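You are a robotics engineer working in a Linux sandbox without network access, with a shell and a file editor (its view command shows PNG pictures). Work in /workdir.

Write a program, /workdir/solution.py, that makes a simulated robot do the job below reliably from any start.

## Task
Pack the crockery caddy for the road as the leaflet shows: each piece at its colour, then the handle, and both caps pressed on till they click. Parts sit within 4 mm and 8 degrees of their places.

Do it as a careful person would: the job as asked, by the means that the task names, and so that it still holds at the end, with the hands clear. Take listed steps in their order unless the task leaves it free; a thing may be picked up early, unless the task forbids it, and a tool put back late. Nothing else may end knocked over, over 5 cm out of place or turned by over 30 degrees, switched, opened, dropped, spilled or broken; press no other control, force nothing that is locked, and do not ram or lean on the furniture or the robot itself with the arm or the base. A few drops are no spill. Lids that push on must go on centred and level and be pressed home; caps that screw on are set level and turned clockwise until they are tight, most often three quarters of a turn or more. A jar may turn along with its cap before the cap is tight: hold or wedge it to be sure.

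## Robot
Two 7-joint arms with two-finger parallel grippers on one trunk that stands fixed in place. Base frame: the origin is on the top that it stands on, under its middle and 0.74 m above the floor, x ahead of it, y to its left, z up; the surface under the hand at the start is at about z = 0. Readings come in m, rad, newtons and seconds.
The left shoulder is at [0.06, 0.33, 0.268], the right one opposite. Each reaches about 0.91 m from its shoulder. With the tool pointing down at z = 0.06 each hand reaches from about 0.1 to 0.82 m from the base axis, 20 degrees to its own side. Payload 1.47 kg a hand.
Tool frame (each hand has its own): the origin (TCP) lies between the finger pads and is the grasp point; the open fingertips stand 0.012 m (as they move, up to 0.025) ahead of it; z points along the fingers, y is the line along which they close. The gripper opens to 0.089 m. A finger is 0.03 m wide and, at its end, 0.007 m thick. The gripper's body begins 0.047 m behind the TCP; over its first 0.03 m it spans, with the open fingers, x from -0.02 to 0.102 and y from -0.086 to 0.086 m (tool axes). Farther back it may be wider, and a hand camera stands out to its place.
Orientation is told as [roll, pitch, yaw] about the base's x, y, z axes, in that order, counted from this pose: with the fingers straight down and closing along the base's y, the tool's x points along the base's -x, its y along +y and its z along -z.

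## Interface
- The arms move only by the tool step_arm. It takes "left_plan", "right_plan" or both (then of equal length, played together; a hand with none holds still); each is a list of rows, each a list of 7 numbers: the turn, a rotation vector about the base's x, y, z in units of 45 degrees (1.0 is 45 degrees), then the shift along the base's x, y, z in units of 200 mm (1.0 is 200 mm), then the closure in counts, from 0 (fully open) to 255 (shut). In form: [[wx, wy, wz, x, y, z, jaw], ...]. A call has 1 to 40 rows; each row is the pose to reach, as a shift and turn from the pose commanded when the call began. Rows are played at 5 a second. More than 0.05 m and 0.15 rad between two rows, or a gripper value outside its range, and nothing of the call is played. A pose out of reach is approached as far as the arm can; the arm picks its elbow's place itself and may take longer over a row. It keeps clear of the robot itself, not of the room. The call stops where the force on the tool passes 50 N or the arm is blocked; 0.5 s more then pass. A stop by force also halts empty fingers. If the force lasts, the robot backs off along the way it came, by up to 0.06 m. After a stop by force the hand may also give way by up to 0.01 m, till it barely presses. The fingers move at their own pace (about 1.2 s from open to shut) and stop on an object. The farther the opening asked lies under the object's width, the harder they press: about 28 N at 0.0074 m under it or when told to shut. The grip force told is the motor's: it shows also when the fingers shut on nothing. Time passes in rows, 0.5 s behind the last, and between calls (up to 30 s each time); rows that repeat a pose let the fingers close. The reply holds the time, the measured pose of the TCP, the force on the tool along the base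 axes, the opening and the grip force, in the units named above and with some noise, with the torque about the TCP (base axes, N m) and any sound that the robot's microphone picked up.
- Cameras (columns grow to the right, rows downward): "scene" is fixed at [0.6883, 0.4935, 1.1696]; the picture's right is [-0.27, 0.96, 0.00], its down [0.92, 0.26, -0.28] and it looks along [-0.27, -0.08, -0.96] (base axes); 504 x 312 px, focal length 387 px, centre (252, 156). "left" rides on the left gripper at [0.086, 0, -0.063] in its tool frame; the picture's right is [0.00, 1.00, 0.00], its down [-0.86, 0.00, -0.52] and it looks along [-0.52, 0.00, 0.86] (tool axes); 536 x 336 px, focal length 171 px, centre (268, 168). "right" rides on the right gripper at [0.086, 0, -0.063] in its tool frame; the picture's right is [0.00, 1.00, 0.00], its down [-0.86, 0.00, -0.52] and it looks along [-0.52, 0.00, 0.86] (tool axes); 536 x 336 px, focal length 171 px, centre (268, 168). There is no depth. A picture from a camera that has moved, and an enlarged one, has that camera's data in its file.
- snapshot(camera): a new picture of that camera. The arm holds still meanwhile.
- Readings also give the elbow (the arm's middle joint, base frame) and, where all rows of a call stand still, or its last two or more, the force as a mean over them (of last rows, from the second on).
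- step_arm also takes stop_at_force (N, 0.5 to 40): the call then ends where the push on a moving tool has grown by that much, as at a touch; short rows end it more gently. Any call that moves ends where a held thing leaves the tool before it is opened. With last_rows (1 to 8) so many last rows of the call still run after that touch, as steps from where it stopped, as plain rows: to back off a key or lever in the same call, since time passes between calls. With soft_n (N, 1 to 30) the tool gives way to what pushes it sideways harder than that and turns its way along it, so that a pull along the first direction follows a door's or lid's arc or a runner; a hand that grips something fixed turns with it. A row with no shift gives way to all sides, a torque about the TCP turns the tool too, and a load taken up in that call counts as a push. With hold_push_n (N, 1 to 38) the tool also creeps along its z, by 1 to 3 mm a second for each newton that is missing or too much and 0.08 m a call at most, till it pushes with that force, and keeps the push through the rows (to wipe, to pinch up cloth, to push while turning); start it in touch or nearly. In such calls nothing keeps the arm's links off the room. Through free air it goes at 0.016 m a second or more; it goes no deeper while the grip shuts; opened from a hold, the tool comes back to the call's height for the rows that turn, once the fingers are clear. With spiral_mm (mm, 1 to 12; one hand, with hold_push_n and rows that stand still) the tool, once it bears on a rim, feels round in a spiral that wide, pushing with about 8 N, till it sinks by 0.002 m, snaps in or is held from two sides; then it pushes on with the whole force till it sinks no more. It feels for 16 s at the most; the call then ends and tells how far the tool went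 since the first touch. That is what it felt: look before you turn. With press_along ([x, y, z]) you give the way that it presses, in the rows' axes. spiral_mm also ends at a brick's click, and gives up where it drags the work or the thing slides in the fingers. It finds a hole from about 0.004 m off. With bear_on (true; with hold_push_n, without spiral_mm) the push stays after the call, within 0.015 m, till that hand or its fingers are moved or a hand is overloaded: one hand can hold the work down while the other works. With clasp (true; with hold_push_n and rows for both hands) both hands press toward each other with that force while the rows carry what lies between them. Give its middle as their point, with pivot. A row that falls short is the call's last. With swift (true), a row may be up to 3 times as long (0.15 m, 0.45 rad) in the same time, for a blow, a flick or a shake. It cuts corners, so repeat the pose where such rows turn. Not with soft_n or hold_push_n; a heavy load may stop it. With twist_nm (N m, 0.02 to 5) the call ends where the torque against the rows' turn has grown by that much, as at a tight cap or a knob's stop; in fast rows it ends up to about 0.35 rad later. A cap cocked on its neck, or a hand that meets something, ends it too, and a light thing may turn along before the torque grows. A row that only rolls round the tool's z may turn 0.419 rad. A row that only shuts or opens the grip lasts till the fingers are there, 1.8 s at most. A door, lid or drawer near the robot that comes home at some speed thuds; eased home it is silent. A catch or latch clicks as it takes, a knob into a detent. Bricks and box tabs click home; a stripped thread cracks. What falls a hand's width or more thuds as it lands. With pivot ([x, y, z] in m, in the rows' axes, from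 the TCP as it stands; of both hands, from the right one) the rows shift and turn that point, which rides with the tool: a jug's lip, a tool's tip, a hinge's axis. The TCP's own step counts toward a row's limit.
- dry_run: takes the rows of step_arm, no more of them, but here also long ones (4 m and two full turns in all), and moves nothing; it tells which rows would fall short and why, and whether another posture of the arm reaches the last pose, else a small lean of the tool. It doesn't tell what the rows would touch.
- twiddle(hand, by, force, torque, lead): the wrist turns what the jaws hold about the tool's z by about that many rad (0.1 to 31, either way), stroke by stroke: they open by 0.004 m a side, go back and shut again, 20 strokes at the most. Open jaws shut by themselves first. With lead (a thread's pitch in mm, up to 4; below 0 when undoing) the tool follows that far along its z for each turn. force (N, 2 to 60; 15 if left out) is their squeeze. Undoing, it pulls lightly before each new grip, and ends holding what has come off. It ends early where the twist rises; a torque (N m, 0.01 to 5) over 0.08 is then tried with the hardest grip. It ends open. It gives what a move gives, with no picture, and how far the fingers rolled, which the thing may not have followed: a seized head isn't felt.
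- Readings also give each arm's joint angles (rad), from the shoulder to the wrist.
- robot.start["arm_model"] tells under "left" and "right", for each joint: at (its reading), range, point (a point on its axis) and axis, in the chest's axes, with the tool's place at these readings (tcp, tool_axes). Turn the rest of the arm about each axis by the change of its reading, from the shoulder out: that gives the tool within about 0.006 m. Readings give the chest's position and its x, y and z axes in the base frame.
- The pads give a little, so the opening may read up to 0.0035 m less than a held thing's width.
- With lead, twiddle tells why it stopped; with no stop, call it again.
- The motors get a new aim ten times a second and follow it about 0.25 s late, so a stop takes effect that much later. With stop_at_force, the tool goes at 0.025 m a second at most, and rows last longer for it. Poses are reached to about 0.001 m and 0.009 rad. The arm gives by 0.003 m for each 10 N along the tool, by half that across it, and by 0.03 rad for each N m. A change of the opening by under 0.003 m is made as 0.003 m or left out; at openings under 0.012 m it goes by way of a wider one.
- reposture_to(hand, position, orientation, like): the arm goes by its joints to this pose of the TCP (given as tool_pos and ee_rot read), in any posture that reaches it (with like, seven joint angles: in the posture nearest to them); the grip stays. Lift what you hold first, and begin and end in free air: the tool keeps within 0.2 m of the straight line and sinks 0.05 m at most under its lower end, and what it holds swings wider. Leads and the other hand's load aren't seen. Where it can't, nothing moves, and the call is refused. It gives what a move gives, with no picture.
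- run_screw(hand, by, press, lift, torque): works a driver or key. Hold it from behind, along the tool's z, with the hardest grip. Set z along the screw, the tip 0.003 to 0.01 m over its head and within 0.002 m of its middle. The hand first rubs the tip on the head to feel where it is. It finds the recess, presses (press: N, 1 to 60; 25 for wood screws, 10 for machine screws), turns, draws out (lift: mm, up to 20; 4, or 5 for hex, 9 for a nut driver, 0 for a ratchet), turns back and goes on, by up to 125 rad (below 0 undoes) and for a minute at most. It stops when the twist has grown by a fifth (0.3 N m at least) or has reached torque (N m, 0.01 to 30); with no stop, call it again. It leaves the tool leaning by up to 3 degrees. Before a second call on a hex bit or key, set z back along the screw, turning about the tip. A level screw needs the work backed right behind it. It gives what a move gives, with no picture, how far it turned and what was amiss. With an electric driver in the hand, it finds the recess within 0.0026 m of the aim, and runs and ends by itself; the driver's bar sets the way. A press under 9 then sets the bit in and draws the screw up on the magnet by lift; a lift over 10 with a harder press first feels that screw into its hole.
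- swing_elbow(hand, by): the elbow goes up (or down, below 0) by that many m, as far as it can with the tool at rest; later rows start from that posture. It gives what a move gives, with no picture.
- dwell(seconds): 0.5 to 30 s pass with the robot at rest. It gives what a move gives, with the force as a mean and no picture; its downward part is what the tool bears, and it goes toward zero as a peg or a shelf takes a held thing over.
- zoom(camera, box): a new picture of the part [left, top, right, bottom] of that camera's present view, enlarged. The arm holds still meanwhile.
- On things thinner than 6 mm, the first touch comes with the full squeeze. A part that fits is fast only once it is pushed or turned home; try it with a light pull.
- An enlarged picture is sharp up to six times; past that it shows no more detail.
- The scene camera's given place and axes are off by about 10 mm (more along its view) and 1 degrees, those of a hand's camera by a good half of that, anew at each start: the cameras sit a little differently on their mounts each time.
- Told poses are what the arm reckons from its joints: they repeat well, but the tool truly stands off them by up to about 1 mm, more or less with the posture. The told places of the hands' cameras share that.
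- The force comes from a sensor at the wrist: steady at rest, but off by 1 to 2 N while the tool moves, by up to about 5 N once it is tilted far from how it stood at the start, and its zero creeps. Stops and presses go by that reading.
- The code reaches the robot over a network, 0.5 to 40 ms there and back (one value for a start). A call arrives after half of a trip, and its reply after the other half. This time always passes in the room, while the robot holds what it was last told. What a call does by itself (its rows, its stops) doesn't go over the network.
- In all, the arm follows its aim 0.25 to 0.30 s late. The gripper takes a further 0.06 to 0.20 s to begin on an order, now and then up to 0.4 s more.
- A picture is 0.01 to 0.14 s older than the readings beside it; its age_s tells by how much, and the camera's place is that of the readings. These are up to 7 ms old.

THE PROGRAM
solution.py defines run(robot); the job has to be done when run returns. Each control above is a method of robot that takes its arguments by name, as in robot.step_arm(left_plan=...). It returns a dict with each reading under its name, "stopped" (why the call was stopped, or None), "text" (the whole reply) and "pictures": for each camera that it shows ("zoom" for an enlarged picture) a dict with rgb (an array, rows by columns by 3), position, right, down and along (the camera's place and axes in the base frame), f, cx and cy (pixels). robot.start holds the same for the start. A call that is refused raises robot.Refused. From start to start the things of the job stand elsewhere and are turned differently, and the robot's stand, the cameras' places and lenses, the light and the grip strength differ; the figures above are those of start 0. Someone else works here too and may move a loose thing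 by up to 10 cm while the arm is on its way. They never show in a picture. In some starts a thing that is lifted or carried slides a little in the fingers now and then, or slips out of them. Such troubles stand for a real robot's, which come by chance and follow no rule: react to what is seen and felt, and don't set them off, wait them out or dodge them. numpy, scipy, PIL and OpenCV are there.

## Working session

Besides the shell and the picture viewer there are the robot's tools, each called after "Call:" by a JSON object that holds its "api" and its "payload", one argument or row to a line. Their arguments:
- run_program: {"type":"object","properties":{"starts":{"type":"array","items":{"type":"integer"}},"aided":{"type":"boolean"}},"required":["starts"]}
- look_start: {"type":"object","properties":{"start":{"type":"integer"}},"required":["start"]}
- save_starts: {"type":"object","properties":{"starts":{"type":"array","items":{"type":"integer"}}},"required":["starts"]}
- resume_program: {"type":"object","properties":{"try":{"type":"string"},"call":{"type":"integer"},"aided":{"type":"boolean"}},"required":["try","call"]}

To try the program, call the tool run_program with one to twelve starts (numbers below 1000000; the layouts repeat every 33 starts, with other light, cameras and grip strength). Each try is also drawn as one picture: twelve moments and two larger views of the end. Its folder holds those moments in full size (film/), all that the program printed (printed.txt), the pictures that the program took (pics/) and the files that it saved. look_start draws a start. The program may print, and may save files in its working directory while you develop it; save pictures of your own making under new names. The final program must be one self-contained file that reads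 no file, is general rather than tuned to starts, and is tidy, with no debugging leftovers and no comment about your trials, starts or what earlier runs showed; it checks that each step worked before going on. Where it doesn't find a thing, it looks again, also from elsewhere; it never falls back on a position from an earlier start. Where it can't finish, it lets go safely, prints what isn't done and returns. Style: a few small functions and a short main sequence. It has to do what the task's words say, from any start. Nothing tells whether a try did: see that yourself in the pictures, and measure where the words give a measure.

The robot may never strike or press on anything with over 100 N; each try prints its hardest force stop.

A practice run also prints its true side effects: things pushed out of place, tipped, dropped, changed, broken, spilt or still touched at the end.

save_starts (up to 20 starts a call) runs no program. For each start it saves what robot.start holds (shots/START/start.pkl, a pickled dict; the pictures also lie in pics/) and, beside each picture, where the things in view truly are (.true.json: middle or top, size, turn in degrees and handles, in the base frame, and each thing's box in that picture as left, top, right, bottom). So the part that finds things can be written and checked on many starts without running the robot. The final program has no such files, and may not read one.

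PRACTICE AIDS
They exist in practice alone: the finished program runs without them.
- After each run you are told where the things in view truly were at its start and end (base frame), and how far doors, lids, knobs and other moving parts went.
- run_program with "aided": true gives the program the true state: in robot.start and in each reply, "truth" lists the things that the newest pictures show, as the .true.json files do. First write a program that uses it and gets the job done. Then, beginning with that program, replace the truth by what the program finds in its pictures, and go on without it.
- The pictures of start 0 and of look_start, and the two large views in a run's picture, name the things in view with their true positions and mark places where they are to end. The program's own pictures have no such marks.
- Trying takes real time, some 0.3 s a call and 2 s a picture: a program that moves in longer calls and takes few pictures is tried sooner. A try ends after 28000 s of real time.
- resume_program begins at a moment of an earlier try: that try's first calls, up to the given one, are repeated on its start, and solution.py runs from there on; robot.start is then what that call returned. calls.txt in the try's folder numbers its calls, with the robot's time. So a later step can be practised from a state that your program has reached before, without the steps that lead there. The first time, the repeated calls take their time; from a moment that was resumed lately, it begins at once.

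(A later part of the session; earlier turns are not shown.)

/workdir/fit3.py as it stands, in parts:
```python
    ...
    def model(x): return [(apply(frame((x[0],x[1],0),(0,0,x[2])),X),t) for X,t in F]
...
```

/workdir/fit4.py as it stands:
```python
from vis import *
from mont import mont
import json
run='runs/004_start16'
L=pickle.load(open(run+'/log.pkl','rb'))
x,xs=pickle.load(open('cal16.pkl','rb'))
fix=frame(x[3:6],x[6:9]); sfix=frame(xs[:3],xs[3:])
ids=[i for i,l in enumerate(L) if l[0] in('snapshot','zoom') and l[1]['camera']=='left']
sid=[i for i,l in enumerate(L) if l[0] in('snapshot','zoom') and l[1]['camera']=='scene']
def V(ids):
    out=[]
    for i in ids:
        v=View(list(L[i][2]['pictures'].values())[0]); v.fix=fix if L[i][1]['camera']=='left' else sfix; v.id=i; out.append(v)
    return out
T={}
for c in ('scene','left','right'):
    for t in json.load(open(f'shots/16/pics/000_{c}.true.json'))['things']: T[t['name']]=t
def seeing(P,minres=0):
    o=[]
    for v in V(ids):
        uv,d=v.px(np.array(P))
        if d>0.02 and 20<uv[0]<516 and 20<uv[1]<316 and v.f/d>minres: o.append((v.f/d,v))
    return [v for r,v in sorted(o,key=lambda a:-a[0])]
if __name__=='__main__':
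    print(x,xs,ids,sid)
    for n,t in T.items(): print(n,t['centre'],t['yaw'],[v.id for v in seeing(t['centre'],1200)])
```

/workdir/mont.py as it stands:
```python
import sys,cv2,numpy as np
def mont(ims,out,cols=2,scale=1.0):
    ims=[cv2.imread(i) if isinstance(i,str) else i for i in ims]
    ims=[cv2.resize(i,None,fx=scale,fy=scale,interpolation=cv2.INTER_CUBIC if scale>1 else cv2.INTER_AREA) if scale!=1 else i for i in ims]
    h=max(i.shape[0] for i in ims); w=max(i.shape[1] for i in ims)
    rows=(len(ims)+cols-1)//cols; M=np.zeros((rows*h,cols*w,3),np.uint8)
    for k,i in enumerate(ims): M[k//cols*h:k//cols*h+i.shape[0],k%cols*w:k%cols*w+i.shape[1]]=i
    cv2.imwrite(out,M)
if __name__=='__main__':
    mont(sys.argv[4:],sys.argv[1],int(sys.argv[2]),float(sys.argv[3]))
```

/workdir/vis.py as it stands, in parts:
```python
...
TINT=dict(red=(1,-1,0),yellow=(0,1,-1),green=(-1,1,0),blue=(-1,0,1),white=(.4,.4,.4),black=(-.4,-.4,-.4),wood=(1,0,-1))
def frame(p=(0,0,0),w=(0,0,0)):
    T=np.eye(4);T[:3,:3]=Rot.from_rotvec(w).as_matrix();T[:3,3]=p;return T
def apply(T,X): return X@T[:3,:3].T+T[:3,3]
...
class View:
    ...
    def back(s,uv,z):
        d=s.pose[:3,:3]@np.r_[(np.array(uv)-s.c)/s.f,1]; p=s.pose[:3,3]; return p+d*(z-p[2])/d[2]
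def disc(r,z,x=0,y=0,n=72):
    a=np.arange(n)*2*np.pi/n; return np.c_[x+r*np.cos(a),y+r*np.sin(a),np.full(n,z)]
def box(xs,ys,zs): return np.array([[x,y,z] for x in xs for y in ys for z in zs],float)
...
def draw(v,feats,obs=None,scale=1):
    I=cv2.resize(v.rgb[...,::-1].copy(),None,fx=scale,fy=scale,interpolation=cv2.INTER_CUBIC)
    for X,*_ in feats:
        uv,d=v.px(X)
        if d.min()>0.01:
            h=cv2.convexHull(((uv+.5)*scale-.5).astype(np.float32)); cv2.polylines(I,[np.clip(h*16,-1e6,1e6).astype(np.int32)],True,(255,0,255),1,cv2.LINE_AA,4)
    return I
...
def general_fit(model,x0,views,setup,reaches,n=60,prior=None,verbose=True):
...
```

View /workdir/v/a.png

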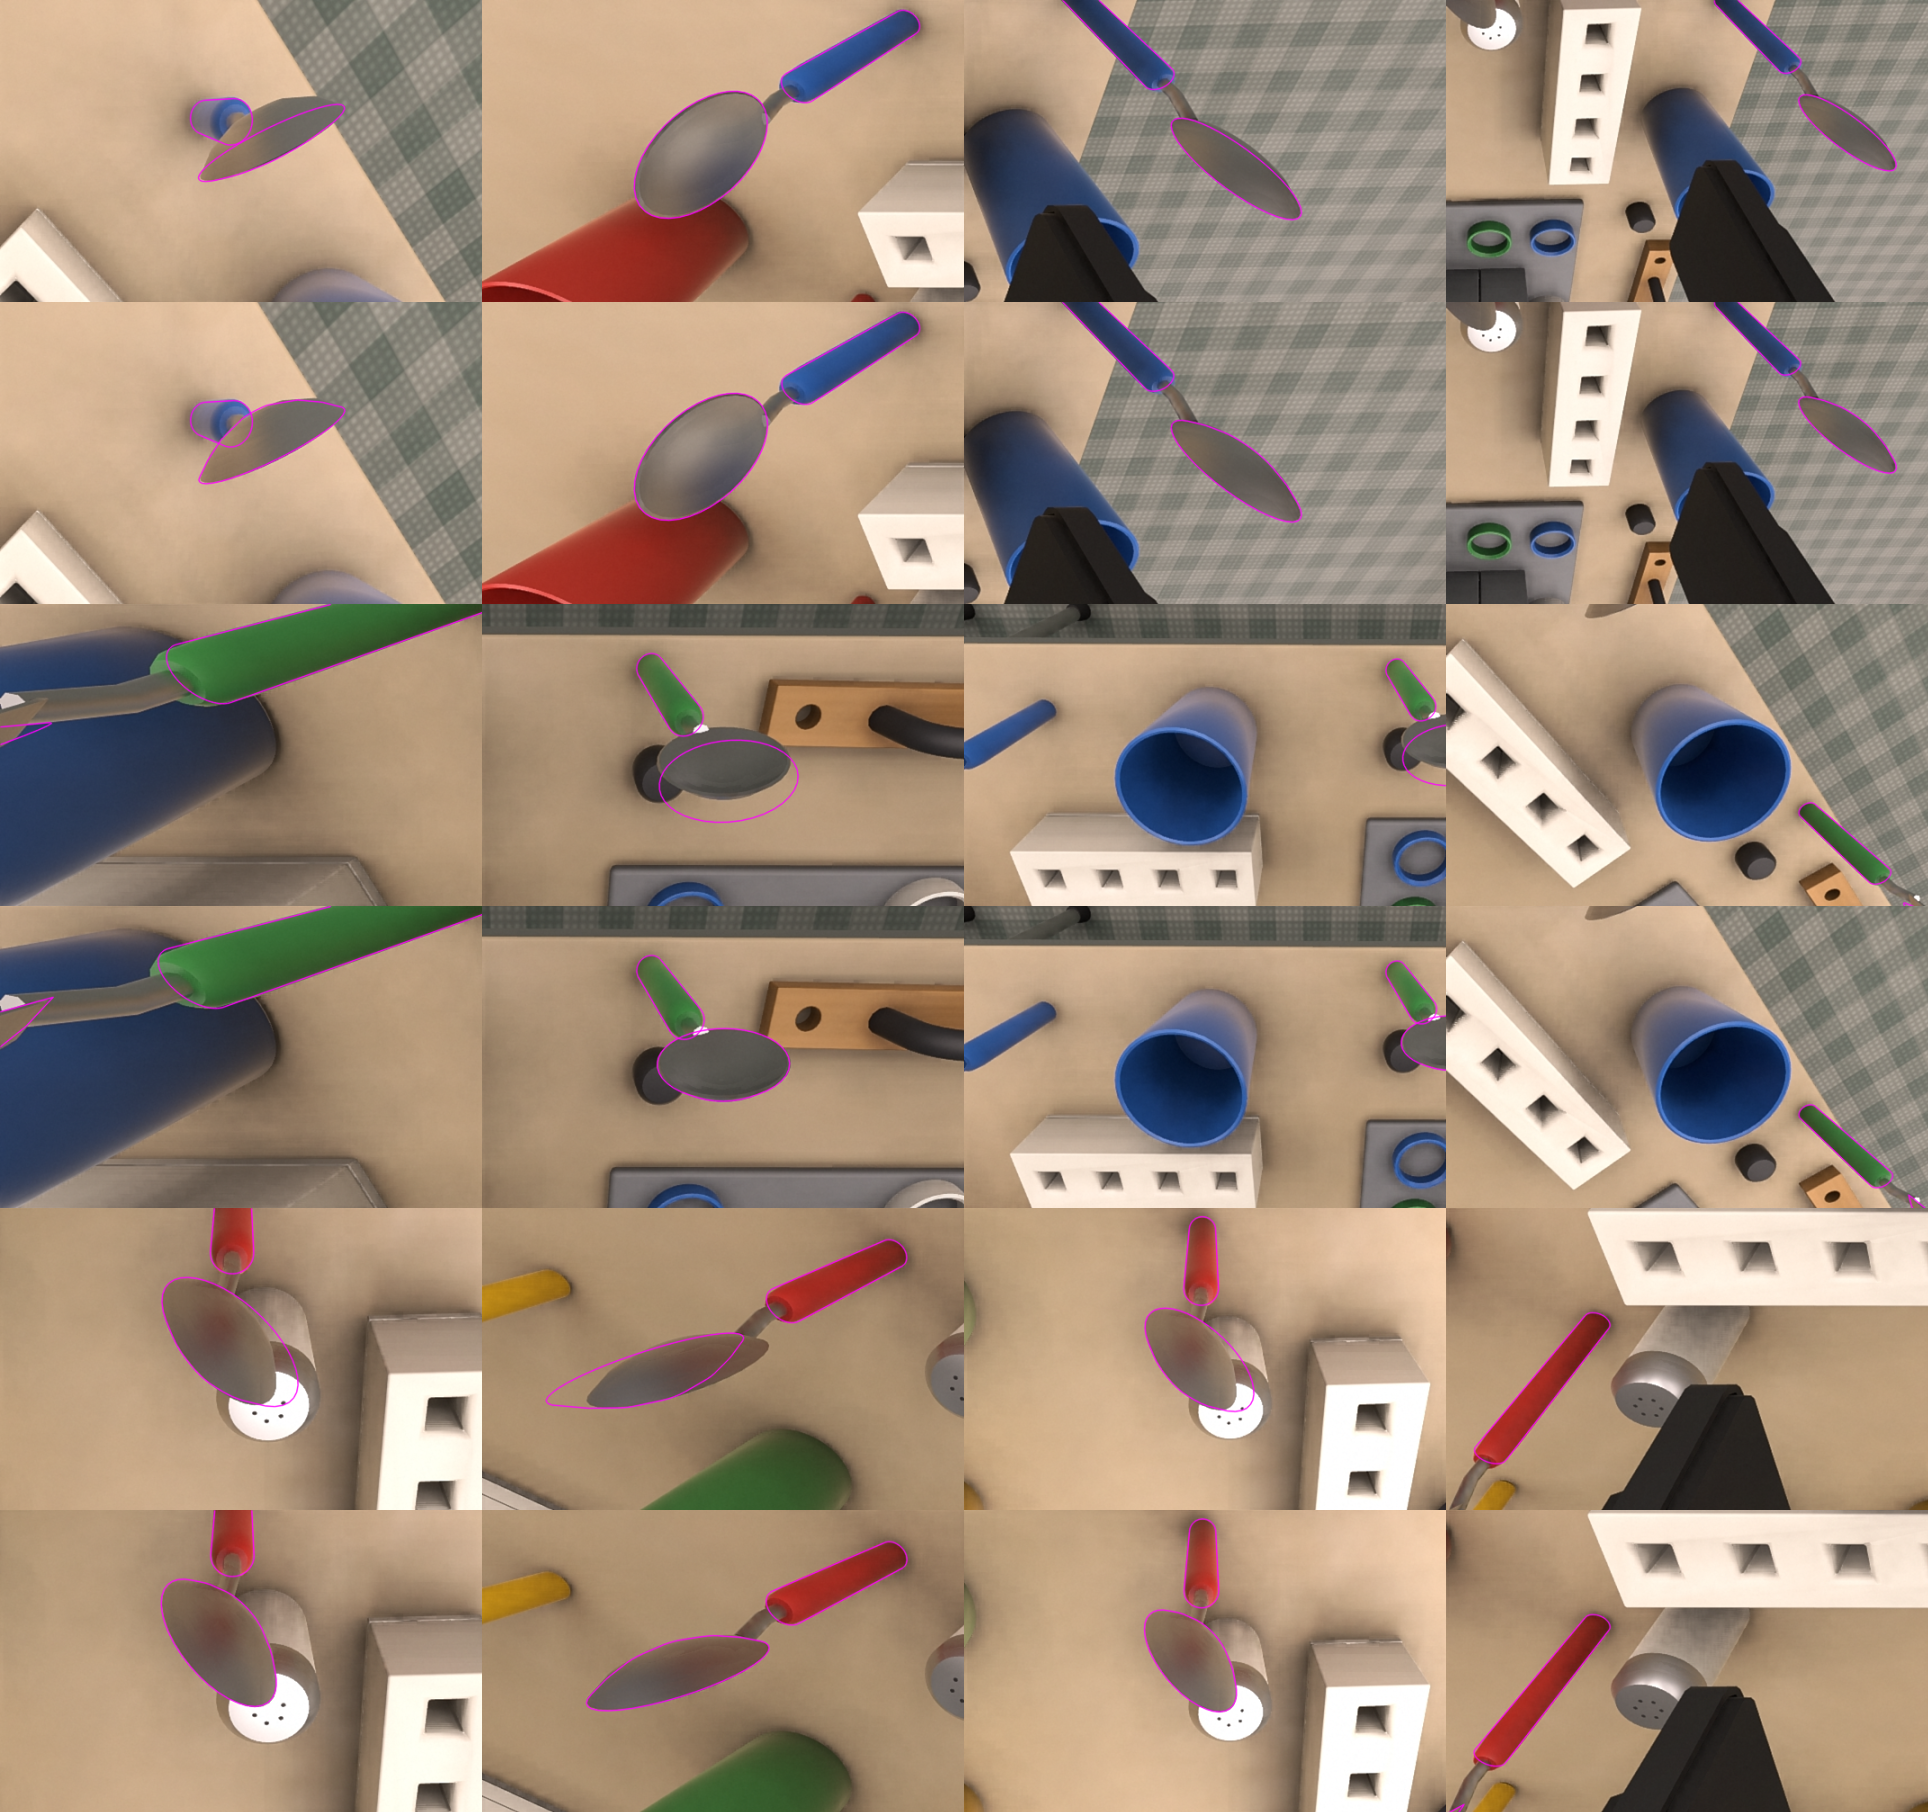

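```bash
cd /workdir && cat > fit8.py <<'E'
from fit4 import *
def fit(P0,mk,vs,reaches=[.006,.004,.003,.002,.001,.001],pr=30,show=None):
    M=list(P0); model=lambda x:mk(**dict(zip(M,x)))
    x,_=general_fit(model,np.array(list(P0.values())),vs,lambda x:0,reaches,prior=np.full(len(M),pr),verbose=False)
    print({k:round(float(a),4) for k,a in zip(M,x)})
    return [draw(v,model(x)) for v in vs[:show or 4]]
ims=[]
p=V([130])[0].back((298,222),.062);print(p)
ims+=fit(dict(x=p[0],y=p[1],r=.016,rl=.017,zl=.048,zc=.056,rt=.012,z=.062),lambda x,y,r,rl,zl,zc,rt,z:[(np.r_[disc(r,0,x,y),disc(r,zl,x,y)],None),(np.r_[disc(rl,zl,x,y),disc(rl,zc,x,y),disc(rt,z,x,y)],None),(disc(rt,z,x,y),None)],V([130,132,118,123,116,131,142,120,113]))
v=V([131])[0];a=v.back((175,45),.05);b=v.back((148,185),.05);print(a,b);m=(a+b)/2
def stand(x,y,a,l,w,h):
    return [(apply(frame((x,y,0),(0,0,a)),X),None) for X in (box((-w,w),(-l,l),(0,h)),box((-w,w),(-l,l),(h,)))]
v=V([117])[0];a=v.back((97,303),.05);b=v.back((292,303),.05);print(a,b);m=(a+b)/2
ims+=fit(dict(x=m[0],y=m[1],a=0,l=.07,w=.02,h=.05),stand,V([117,131,124,120,113,127,136,137]),[.012,.008,.006,.004,.002,.001])
t=np.arange(120)*np.pi/60
def plates(r,z,a,rb,d,**k):
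    F=[]
    for n,c in enumerate(['yellow','blue','red','green']):
        T_=frame((k[f'x{n}'],k[f'y{n}'],z),(0,0,a))@frame(w=(0,k[f'l{n}'],0))
        F.append((apply(T_,np.r_[np.c_[0*t+.007,r*np.cos(t),r*np.sin(t)],np.c_[0*t+.007-d,r*np.cos(t),r*np.sin(t)],np.c_[0*t-.007,rb*np.cos(t),rb*np.sin(t)]]),TINT[c]))
    return F
P=dict(r=.085,z=.089,a=np.radians(66),rb=.055,d=.002)
for n,c in enumerate(['yellow','blue','red','green']):
    q=T[c+' picnic plate']['centre'];P.update({f'x{n}':q[0],f'y{n}':q[1],f'l{n}':0.07})
ims+=fit(P,plates,V([97,93,102,96,92,100]),pr=3)
ims+=[v.rgb[...,::-1] for v in V([134,146,147,148,144,145,113,120])]
mont(ims,'v/a.png',4,.9)
E
python3 fit8.py
```

```text
[0.3674 0.6816 0.062 ]
{'x': 0.3665, 'y': 0.6792, 'r': 0.0171, 'rl': 0.0172, 'zl': 0.0472, 'zc': 0.0542, 'rt': 0.0132, 'z': 0.0601}
[0.4316 0.6636 0.05  ] [0.4274 0.5603 0.05  ]
[0.4349 0.6612 0.05  ] [0.4356 0.5541 0.05  ]
{'x': 0.4295, 'y': 0.6109, 'a': 0.0023, 'l': 0.0724, 'w': 0.022, 'h': 0.0465}
{'r': 0.0846, 'z': 0.0883, 'a': 1.1622, 'rb': 0.0447, 'd': 0.0028, 'x0': 0.2384, 'y0': -0.1066, 'l0': -0.015, 'x1': 0.2542, 'y1': -0.072, 'l1': -0.0401, 'x2': 0.2698, 'y2': -0.0376, 'l2': -0.0609, 'x3': 0.2838, 'y3': -0.0042, 'l3': -0.0695}
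```

View /workdir/v/a.png

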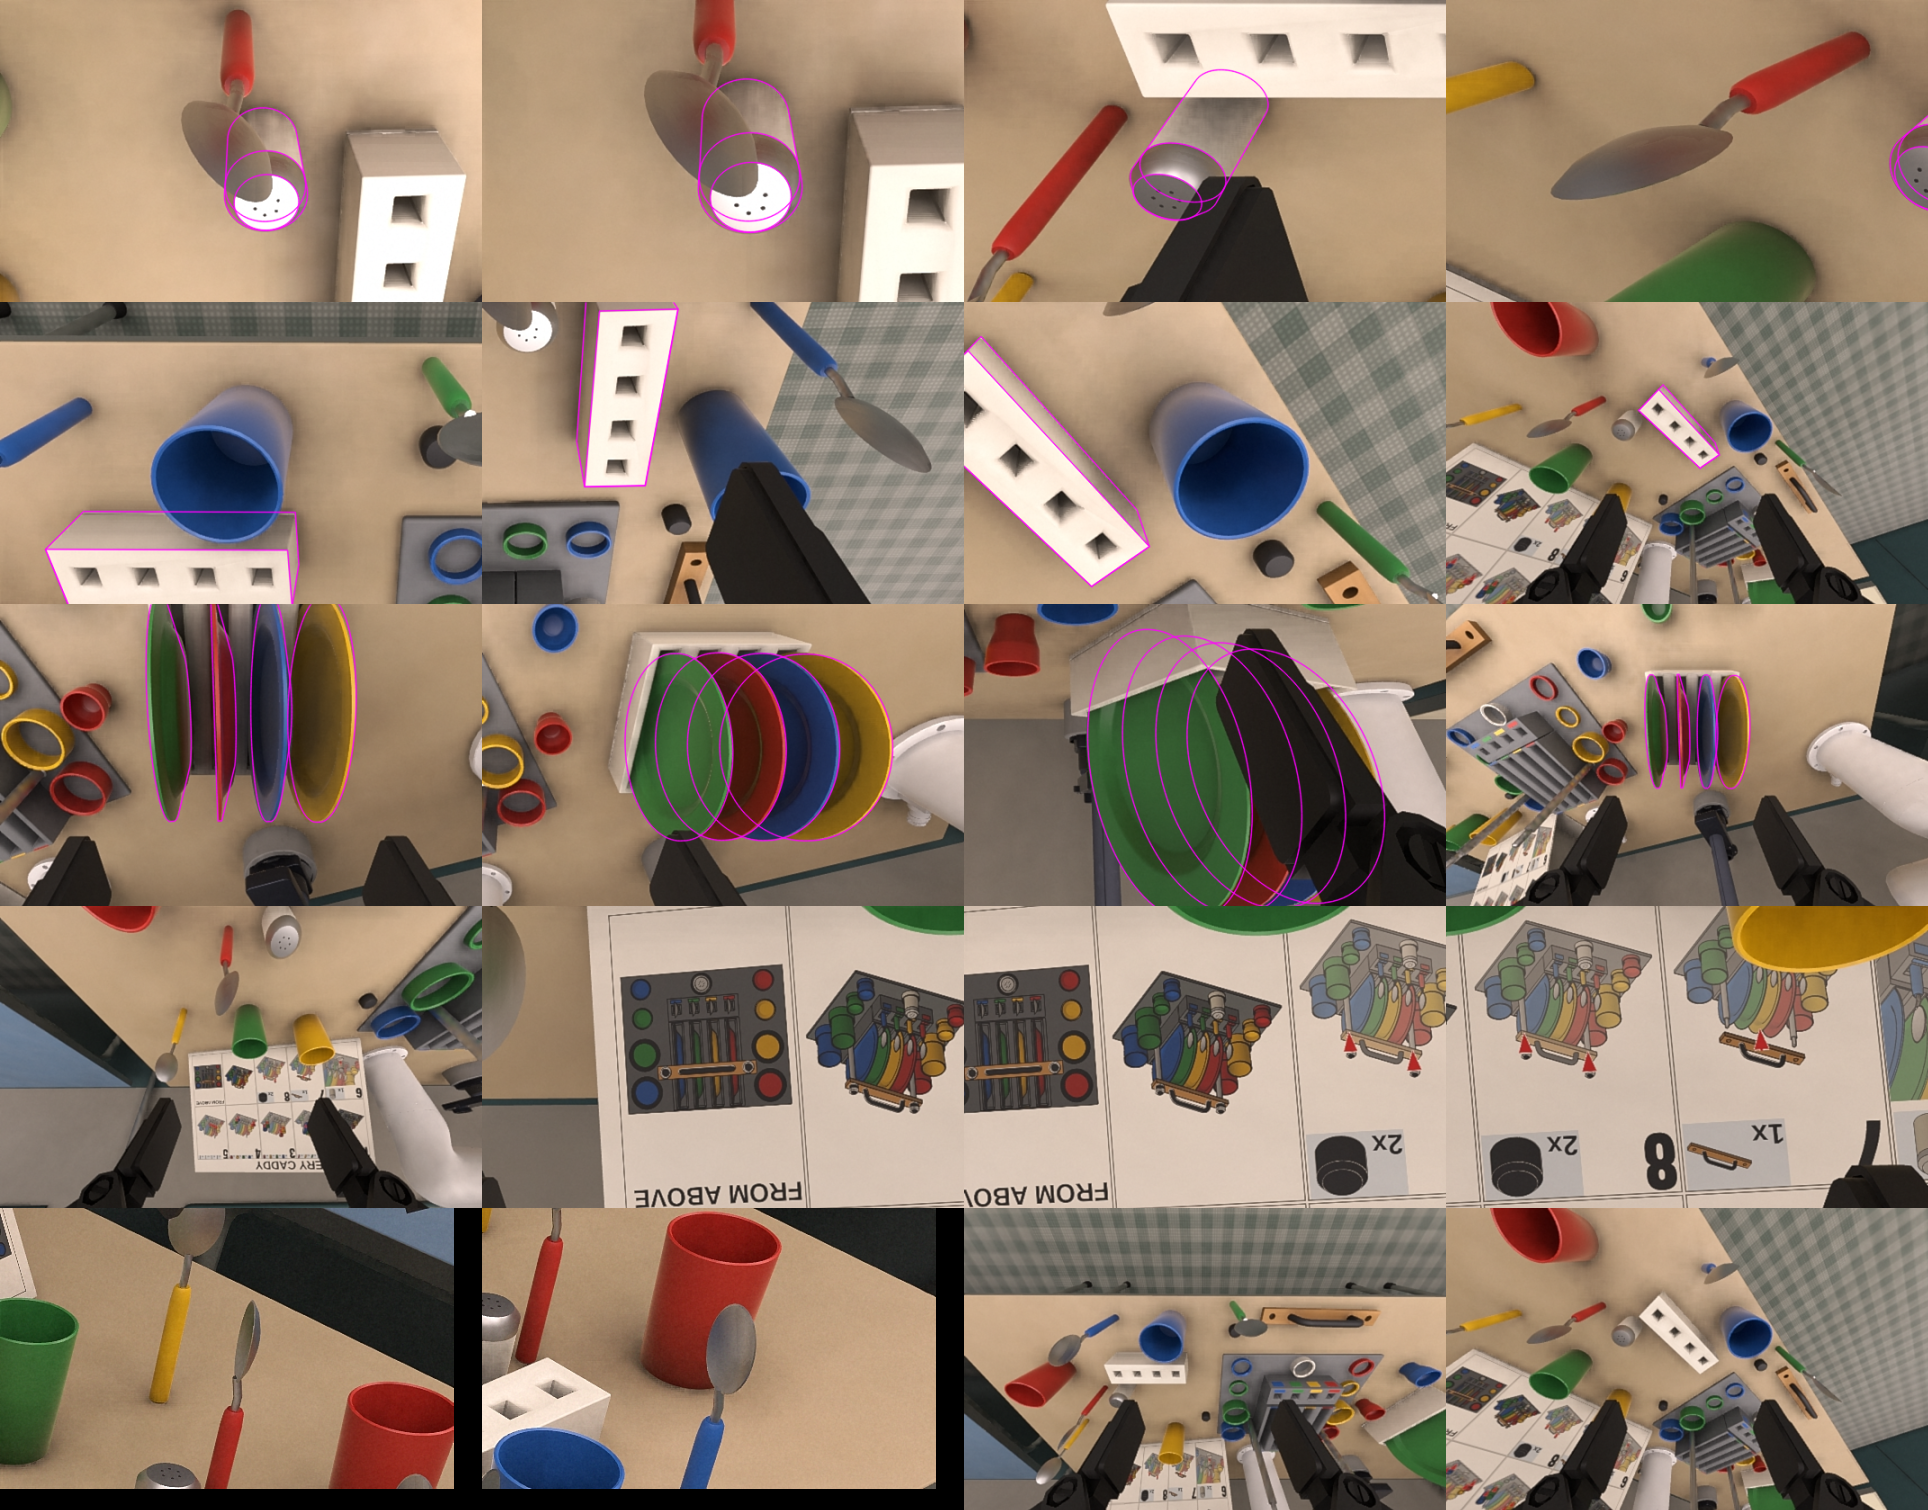

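```bash
cd /workdir && cat > fit9.py <<'E'
from fit4 import *
def fit(P0,mk,vs,reaches=[.006,.004,.003,.002,.001,.001],pr=30,show=None):
    M=list(P0); model=lambda x:mk(**dict(zip(M,x)))
    x,_=general_fit(model,np.array(list(P0.values())),vs,lambda x:0,reaches,prior=np.full(len(M),pr),verbose=False)
    print({k:round(float(a),4) for k,a in zip(M,x)})
    return [draw(v,model(x)) for v in vs[:show or 4]]
ims=[]
v=V([134])[0];a=v.back((210,163),0);b=v.back((402,148),0);print(a,b);m=(a+b)/2
s0=View(L[0][2]['pictures']['scene'],sfix)
def leaf(x,y,a,w,h,l): return [(apply(frame((x,y,0),(0,0,a))@frame(w=(0,-l,0)),box((0,),(-w,w),(0,h))),TINT['white'])]
d=a-b
ims+=fit(dict(x=m[0],y=m[1],a=np.arctan2(-d[0],d[1]),w=np.linalg.norm(d)/2,h=.32,l=.4),leaf,V([134,120,113,127,85,78])+[s0],[.06,.04,.02,.01,.006,.003,.002],pr=3,show=7)
def rack(x,y,a,w,l,h): return [(apply(frame((x,y,0),(0,0,a)),X),None) for X in(box((-w,w),(-l,l),(0,h)),box((-w,w),(-l,l),(h,)))]
ims+=fit(dict(x=.261,y=-.0525,a=1.155,w=.073,l=.085,h=.052),rack,V([102,93,143,96,100]),[.015,.01,.006,.003,.002],pr=3,show=5)
mont(ims,'v/a.png',4,.9)
E
python3 fit9.py
```

```text
[0.0905 0.8585 0.    ] [0.1464 0.4296 0.    ]
{'x': 0.1246, 'y': 0.6516, 'a': 0.1524, 'w': 0.2126, 'h': 0.3076, 'l': 0.524}
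{'x': 0.2656, 'y': -0.0491, 'a': 1.16, 'w': 0.0714, 'l': 0.085, 'h': 0.0551}
```

View /workdir/v/a.png

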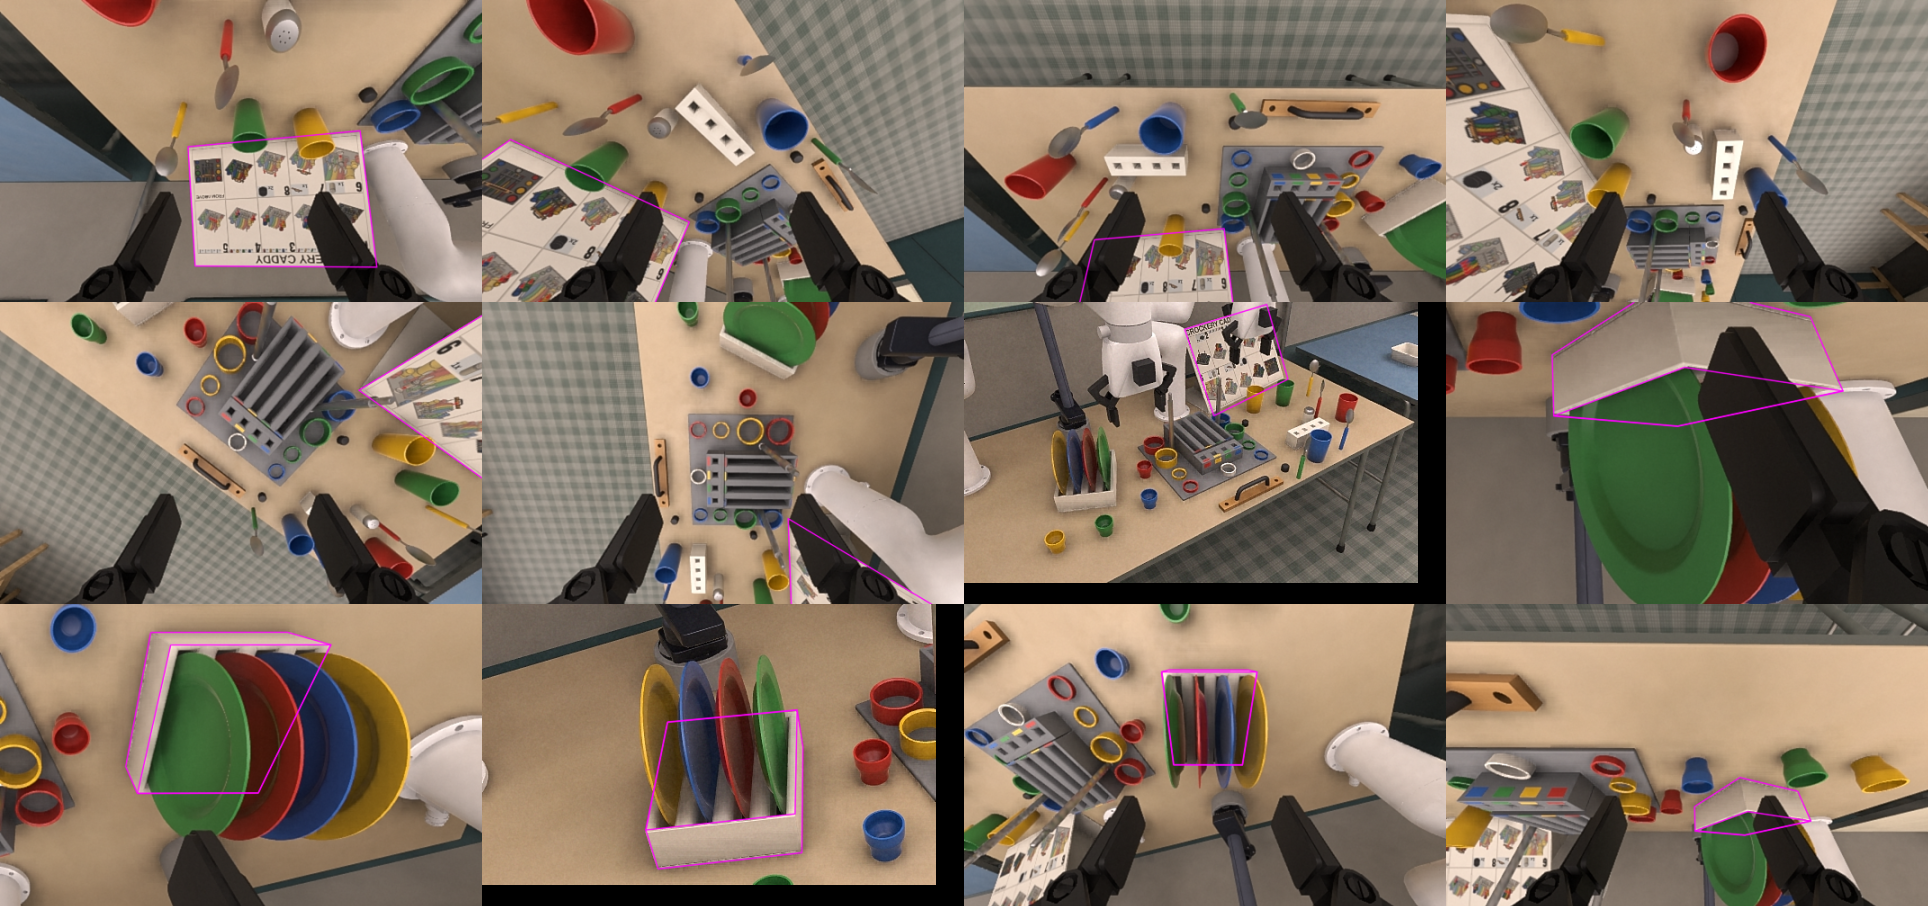

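```bash
mkdir -p /workdir/src && cd /workdir && cat > src/a_geometry.py <<'E'
"""Packs the crockery caddy: plates, cups, egg cups, spoons, salt pot, handle and two caps.

Things are found by fitting their outlines to the hand cameras' pictures. Grasps and paths are
chosen against a model of all that stands on the table. Lengths are in m, angles in rad, and a
pose is a 4 x 4 matrix in the base frame.
"""
from dataclasses import dataclass

import cv2
import numpy as np
from numpy.linalg import inv, norm
from scipy.spatial import ConvexHull
from scipy.spatial.transform import Rotation


class Trouble(Exception):
    """A step did not work."""


# ---------------------------------------------------------------- geometry

def frame(at=(0, 0, 0), turn=(0, 0, 0)):
    """The pose (or poses) with this origin and rotation vector."""
    at, turn = np.broadcast_arrays(np.array(at, float), np.array(turn, float))
    pose = np.tile(np.eye(4), at.shape[:-1] + (1, 1))
    pose[..., :3, :3] = Rotation.from_rotvec(turn.reshape(-1, 3).copy()).as_matrix().reshape(at.shape + (3,))
    pose[..., :3, 3] = at
    return pose


def spin(axis, angles):
    return frame(turn=np.multiply.outer(angles, np.eye(3)["xyz".index(axis)]))


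def lifted(pose, height):
    return frame(np.multiply.outer(height, (0, 0, 1))) @ pose


def apply(pose, points):
    return points @ pose[..., :3, :3].swapaxes(-1, -2) + pose[..., None, :3, 3]


def offset(start, end):
    """The shift and the turn, along the base's axes, that lead from one pose to another."""
    turn = Rotation.from_matrix(end[..., :3, :3] @ start[..., :3, :3].swapaxes(-1, -2))
    return end[..., :3, 3] - start[..., :3, 3], turn.as_rotvec()


def moved(pose, shift, turn):
    result = frame(turn=turn) @ pose
    result[..., :3, 3] = pose[..., :3, 3] + shift
    return result


def box(xs, ys, zs):
    return np.stack(np.meshgrid(xs, ys, zs, indexing="ij"), -1).reshape(-1, 3).astype(float)


def lathe(*profile, at=(0, 0), n=60):
    """Points on the circles (radius, height) round an upright axis."""
    a = np.arange(n) * 2 * np.pi / n
    return np.vstack([np.c_[at[0] + r * np.cos(a), at[1] + r * np.sin(a), np.full(n, z)] for r, z in profile])


def solid(points):
    """The convex hull of the points, as the planes of its faces."""
    return np.unique(ConvexHull(points).equations.round(6), axis=0)


def column(radius, bottom, top, at=(0, 0)):
    return solid(lathe((radius * 1.02, bottom), (radius * 1.02, top), at=at, n=12))


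def gap(planes, points):
    """How far the points lie outside a solid."""
    return (points @ planes[:, :3].T + planes[:, 3]).max(-1)


def hidden(solids, eye, points):
    """Which of the points lie behind one of the solids, seen from the eye."""
    result = np.zeros(len(points), bool)
    rays = points - eye
    reach = 1 - .003 / norm(rays, axis=1)
    for planes in solids:
        rate = rays @ planes[:, :3].T + 1e-12
        cross = -(planes[:, :3] @ eye + planes[:, 3]) / rate
        enter = np.where(rate < 0, cross, 0).max(1)
        result |= enter < np.minimum(np.where(rate > 0, cross, 1).min(1), reach)
    return result

E
cat > src/c_arm.py <<'E'

# ---------------------------------------------------------------- arms

DOWN = np.diag([-1., 1, -1, 1])
WIDEST = .0888


def tool_pose(at, yaw, tilt=0.0):
    return frame(at) @ spin("z", yaw) @ spin("y", tilt) @ DOWN


def fingertip(width):
    """How far the fingertips stand ahead of the TCP at this opening."""
    return np.sqrt(.055 ** 2 - (width / 2 - .009) ** 2) - .030


def hand_blocks(width):
    """Fingers and body of the gripper, each as the corners of its far and its near face."""
    tip, half = fingertip(width), width / 2
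    blocks = [(box((-.015, .015), (s * half, s * (half + .007)), [tip]),
               box((-.017, .017), (s * half, s * (half + .034)), [tip - .06])) for s in (-1, 1)]
    for xs, y, zs in [((-.02, .02), half + .042, (-.045, -.085)), ((-.038, .038), .054, (-.075, -.16)),
                      ((.04, .103), .022, (-.047, -.12)), ((-.056, -.04), .02, (-.07, -.12))]:
        blocks.append(tuple(box(xs, (-y, y), [z]) for z in zs))
    return blocks


def hand_points(width):
    """Points all over the gripper's surface, in the tool frame."""
    points = []
    for far, near in hand_blocks(width):
        corners = np.array([far, near]).reshape(2, 2, 2, 3)
        sides = near[2] - near[0], near[1] - near[0], near[0] - far[0]
        grid = box(*[np.linspace(0, 1, int(norm(side) / .012) + 2) for side in sides])
        u, v, w = (np.c_[1 - t, t] for t in grid[(grid % 1 == 0).any(1)].T)
        points.append(np.einsum("ni,nj,nk,kijc->nc", u, v, w, corners))
    return np.vstack(points)


class Arm:
    """One arm: its kinematics, its moves and its camera."""

    def __init__(self, robot, side):
        self.robot, self.side = robot, side
        model, chest = robot.start["arm_model"][side], np.array(robot.start["chest position"])
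        self.zero, self.limits = np.array(model["at"]), np.array(model["range"])
        self.points = np.array(model["point"]) + chest
        self.axes = model["axis"] / norm(model["axis"], axis=1, keepdims=True)
        self.rest = frame(model["tcp"] + chest)
        self.rest[:3, :3] = np.transpose(model["tool_axes"])
        self.mount = np.eye(4)      # from the camera's told pose to its true one
        self.opening = WIDEST       # as last asked
        self.read(robot.start)

    def read(self, reply):
        turn = Rotation.from_euler("xyz", reply[self.side + "_ee_rot"]).as_rotvec()
        self.pose = frame(reply[self.side + "_tool_pos"], turn) @ DOWN
        self.joints = np.array(reply[self.side + "_joint angles"])
        self.width = reply[self.side + "_width"]
        self.force = np.array(reply[self.side + "_ft_force"])
        return reply

    def forward(self, joints):
        """For each row of joint angles: the tool's pose, and a point and the axis of each joint."""
        chain, points, axes = np.tile(np.eye(4), (len(joints), 1, 1)), [], []
        for point, axis, angles in zip(self.points, self.axes, (joints - self.zero).T):
            points.append(chain[:, :3, :3] @ point + chain[:, :3, 3])
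            axes.append(chain[:, :3, :3] @ axis)
            chain = chain @ frame(point, np.outer(angles, axis)) @ frame(-point)
        return chain @ self.rest, np.stack(points, 1), np.stack(axes, 1)

    def follow(self, joints, poses, free=np.ones(7), steps=12):
        """The joint angles that small steps lead to, and by how much they miss the poses."""
        for _ in range(steps):
            reached, points, axes = self.forward(joints)
            shift, turn = offset(reached, poses)
            miss = np.c_[shift, .3 * turn]
            rates = np.concatenate([np.cross(axes, reached[:, None, :3, 3] - points), .3 * axes], 2) * free[:, None]
            step = (rates @ np.linalg.solve(rates.swapaxes(1, 2) @ rates + 1e-5 * np.eye(6), miss[..., None]))[..., 0]
            joints = joints + step / np.maximum(1, abs(step).max(1, keepdims=True) / .3)
        return joints, norm(miss, axis=1)

    def posture(self, poses, swing=0.0):
        """Joint angles for the poses with the elbow swung aside by that much, and their miss."""
        wrist = poses[:, :3, 3] - .247 * poses[:, :3, 2] - self.points[0]
        bearing = np.arctan2(wrist[:, 1], wrist[:, 0])
        yaw, way = np.arctan2(-poses[:, 0, 1], poses[:, 1, 1]), np.sign(self.axes[0, 2])
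        joints = np.tile([0, -.2, 0, 2., 0, 1.3, 0], (len(poses), 1))
        joints[:, 0], joints[:, 2] = way * bearing - swing, swing
        joints[:, 6] = way * (np.pi - (yaw - bearing) % (2 * np.pi))
        joints, miss = self.follow(joints, poses, np.arange(7) != 2, 16)
        joints[:, 6] = (joints[:, 6] + np.pi) % (2 * np.pi) - np.pi
        return joints, miss

    def move(self, pose, opening=None, stride=.045, **options):
        """Goes straight to the pose; tells why it stopped on the way, if it did."""
        self.opening = self.opening if opening is None else opening
        shift, turn = offset(self.pose, pose)
        count = int(max(norm(shift) / stride, norm(turn) / .13)) + 1
        jaw = round(255 * float(np.clip(1 - self.opening / WIDEST, 0, 1)))
        rows = [np.r_[turn * k / (np.pi / 4), shift * k / .2].tolist() + [jaw]
                for k in np.arange(1, count + 1) / count]
        self.reply = self.read(self.robot.step_arm(**{self.side + "_plan": rows + rows[-1:]}, **options))
        return self.reply["stopped"]

    def grip(self, opening):
        self.opening = opening
        jaw = round(255 * float(np.clip(1 - self.opening / WIDEST, 0, 1)))
        self.read(self.robot.step_arm(**{self.side + "_plan": [[0] * 6 + [jaw]] * 3}))

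    def swing(self, joints):
        """Goes by the joints to this posture; tells why it stopped on the way, if it did."""
        pose = self.forward(joints[None])[0][0]
        turn = Rotation.from_matrix((pose @ DOWN)[:3, :3]).as_euler("xyz")
        self.reply = self.read(self.robot.reposture_to(hand=self.side, position=pose[:3, 3].tolist(),
                                                       orientation=turn.tolist(), like=joints.tolist()))
        return self.reply["stopped"]

E
cat > src/dev.py <<'E'

# ================================================================ practice logging
import pickle as _pickle, time as _time, traceback as _tb
_LOG = []
class _Spy:
    def __init__(s, robot):
        s._r = robot; s.start = robot.start; s.Refused = robot.Refused
        _LOG.append(('start', {}, robot.start, _time.time()))
    def __getattr__(s, name):
        f = getattr(s._r, name)
        def call(**k):
            try:
                r = f(**k)
            except s._r.Refused as e:
                _LOG.append((name, k, {'refused': str(e)}, _time.time())); print('REFUSED', len(_LOG) - 1, name, str(e)[:200]); raise
            _LOG.append((name, k, r, _time.time()))
            return r
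        return call
_run = run
def run(robot):
    try:
        _run(_Spy(robot))
    except Exception:
        print(_tb.format_exc()[-1500:])
    finally:
        _pickle.dump(_LOG, open('log.pkl', 'wb'))
E
cat > src/x_survey.py <<'E'
def run(robot):
    L,R=Arm(robot,'left'),Arm(robot,'right')
    def go(a,at,yaw,tilt):
        q,m=a.posture(tool_pose(at,yaw,tilt)[None]); P=a.forward(q)[1][0]
        assert m[0]<1e-3 and P[:,0].min()>-.11,(at,m,P)
        s=a.swing(q[0]); 
        if s: print('stopped',at,s)
    def look(a):
        robot.snapshot(camera=a.side)
        for b in ([20,0,288,168],[248,0,516,168],[134,110,402,278]): robot.zoom(camera=a.side,box=b)
    for a in (L,R): a.move(lifted(a.pose,max(0,.37-a.pose[2,3])))
    go(L,(.33,.70,.36),-1.9,0)
    for p in [((.36,-.12,.28),-2.9,.1),((.30,.10,.28),-4.5,0),((.33,.20,.28),-3.0,-.2),((.28,.22,.28),-1.4,.35),((.27,.12,.28),.2,0),((.25,-.05,.30),-1.5,.2)]:
        go(R,*p); look(R)
    go(R,(.40,-.45,.36),-2.8,0)
    for p in [((.28,.72,.32),-1.57,.2),((.42,.62,.30),-3.14,0),((.38,.47,.30),-4.7,0),((.40,.18,.30),-4.7,0),((.42,0,.30),-3.6,0),((.43,.30,.28),-3.14,0),((.38,.42,.30),-1.3,0)]:
        go(L,*p); look(L)
    robot.snapshot(camera='scene')
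E
cat src/a_geometry.py src/c_arm.py src/x_survey.py src/dev.py > solution.py
cat > t.py <<'E'
import pickle,types,numpy as np
exec(open('src/a_geometry.py').read()+open('src/c_arm.py').read())
np.set_printoptions(precision=3,suppress=True,linewidth=200)
robot=types.SimpleNamespace(start=pickle.load(open('shots/0/start.pkl','rb')))
L,R=Arm(robot,'left'),Arm(robot,'right')
print(L.limits.T, L.points,L.axes,len(hand_points(.06)))
for a,ps in [(R,[((.36,-.12,.28),-2.9,.1),((.30,.10,.28),-4.5,0),((.33,.20,.28),-3.0,-.2),((.28,.22,.28),-1.4,.35),((.27,.12,.28),.2,0),((.25,-.05,.30),-1.5,.2),((.40,-.45,.36),-2.8,0)]),(L,[((.33,.70,.36),-1.9,0),((.28,.72,.32),-1.57,.2),((.42,.62,.30),-3.14,0),((.38,.47,.30),-4.7,0),((.40,.18,.30),-4.7,0),((.42,0,.30),-3.6,0),((.43,.30,.28),-3.14,0),((.38,.42,.30),-1.3,0)])]:
    for p in ps:
        q,m=a.posture(tool_pose(*p)[None]); print(p,q[0],m,a.forward(q)[1][0][2])
E
python3 t.py
```

```text
[[-3.054 -2.025 -3.054 -0.052 -3.054 -1.658 -3.054]
 [ 3.054  2.059  3.054  3.159  3.054  3.107  3.054]] [[0.06  0.33  0.268]
 [0.06  0.33  0.268]
 [0.054 0.254 0.551]
 [0.056 0.304 0.565]
 [0.066 0.654 0.534]
 [0.066 0.654 0.534]
 [0.069 0.73  0.437]] [[ 0.     0.    -1.   ]
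 [-0.997  0.074  0.   ]
 [ 0.019  0.26  -0.965]
 [-1.     0.029 -0.012]
 [-0.031 -0.952  0.304]
 [-0.999  0.033  0.001]
 [ 0.001 -0.002  1.   ]] 1108
((0.36, -0.12, 0.28), -2.9, 0.1) [ 0.633 -0.455  0.     2.35  -0.042  1.154  0.406] [0.] [-0.044 -0.406  0.531]
((0.3, 0.1, 0.28), -4.5, 0) [ 1.062  0.049  0.     1.834 -0.     1.259  2.42 ] [0.] [ 0.067 -0.318  0.561]
((0.33, 0.2, 0.28), -3.0, -0.2) [1.035 0.561 0.    1.108 0.155 1.598 0.888] [0.] [ 0.14  -0.196  0.516]
((0.28, 0.22, 0.28), -1.4, 0.35) [ 1.127  0.175  0.     1.776  0.252  0.917 -0.74 ] [0.] [ 0.082 -0.284  0.557]
((0.27, 0.12, 0.28), 0.2, 0) [ 1.134  0.063  0.     1.817 -0.     1.262 -2.207] [0.] [ 0.068 -0.313  0.56 ]
((0.25, -0.05, 0.3), -1.5, 0.2) [ 0.888 -0.61   0.     2.423  0.147  1.186 -0.799] [0.] [-0.046 -0.46   0.508]
((0.4, -0.45, 0.36), -2.8, 0) [-0.339 -0.391  0.     2.048 -0.     1.485 -0.681] [0.] [-0.045 -0.293  0.539]
((0.33, 0.7, 0.36), -1.9, 0) [-0.94  -0.065  0.     1.735 -0.     1.471  0.301] [0.] [0.049 0.315 0.56 ]
((0.28, 0.72, 0.32), -1.57, 0.2) [-1.007 -0.244  0.     2.082 -0.118  1.137  0.605] [0.] [0.022 0.27  0.552]
((0.42, 0.62, 0.3), -3.14, 0) [-0.678 -0.058  0.     1.899 -0.     1.3   -0.677] [0.] [0.047 0.319 0.561]
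((0.38, 0.47, 0.3), -4.7, 0) [-0.413 -0.442  0.     2.259 -0.     1.324 -1.971] [0.] [-0.055  0.28   0.533]
((0.4, 0.18, 0.3), -4.7, 0) [ 0.415 -0.364  0.     2.197 -0.     1.309 -1.143] [0.] [-0.036  0.372  0.542]
((0.42, 0, 0.3), -3.6, 0) [ 0.742  0.03   0.     1.798 -0.     1.313  0.284] [0.] [0.067 0.324 0.561]
((0.43, 0.3, 0.28), -3.14, 0) [ 0.081 -0.361  0.     2.251 -0.     1.252  0.083] [0.] [-0.043  0.338  0.542]
((0.38, 0.42, 0.3), -1.3, 0) [-0.274 -0.501  0.     2.304 -0.     1.338  1.567] [0.] [-0.075  0.292  0.525]
```

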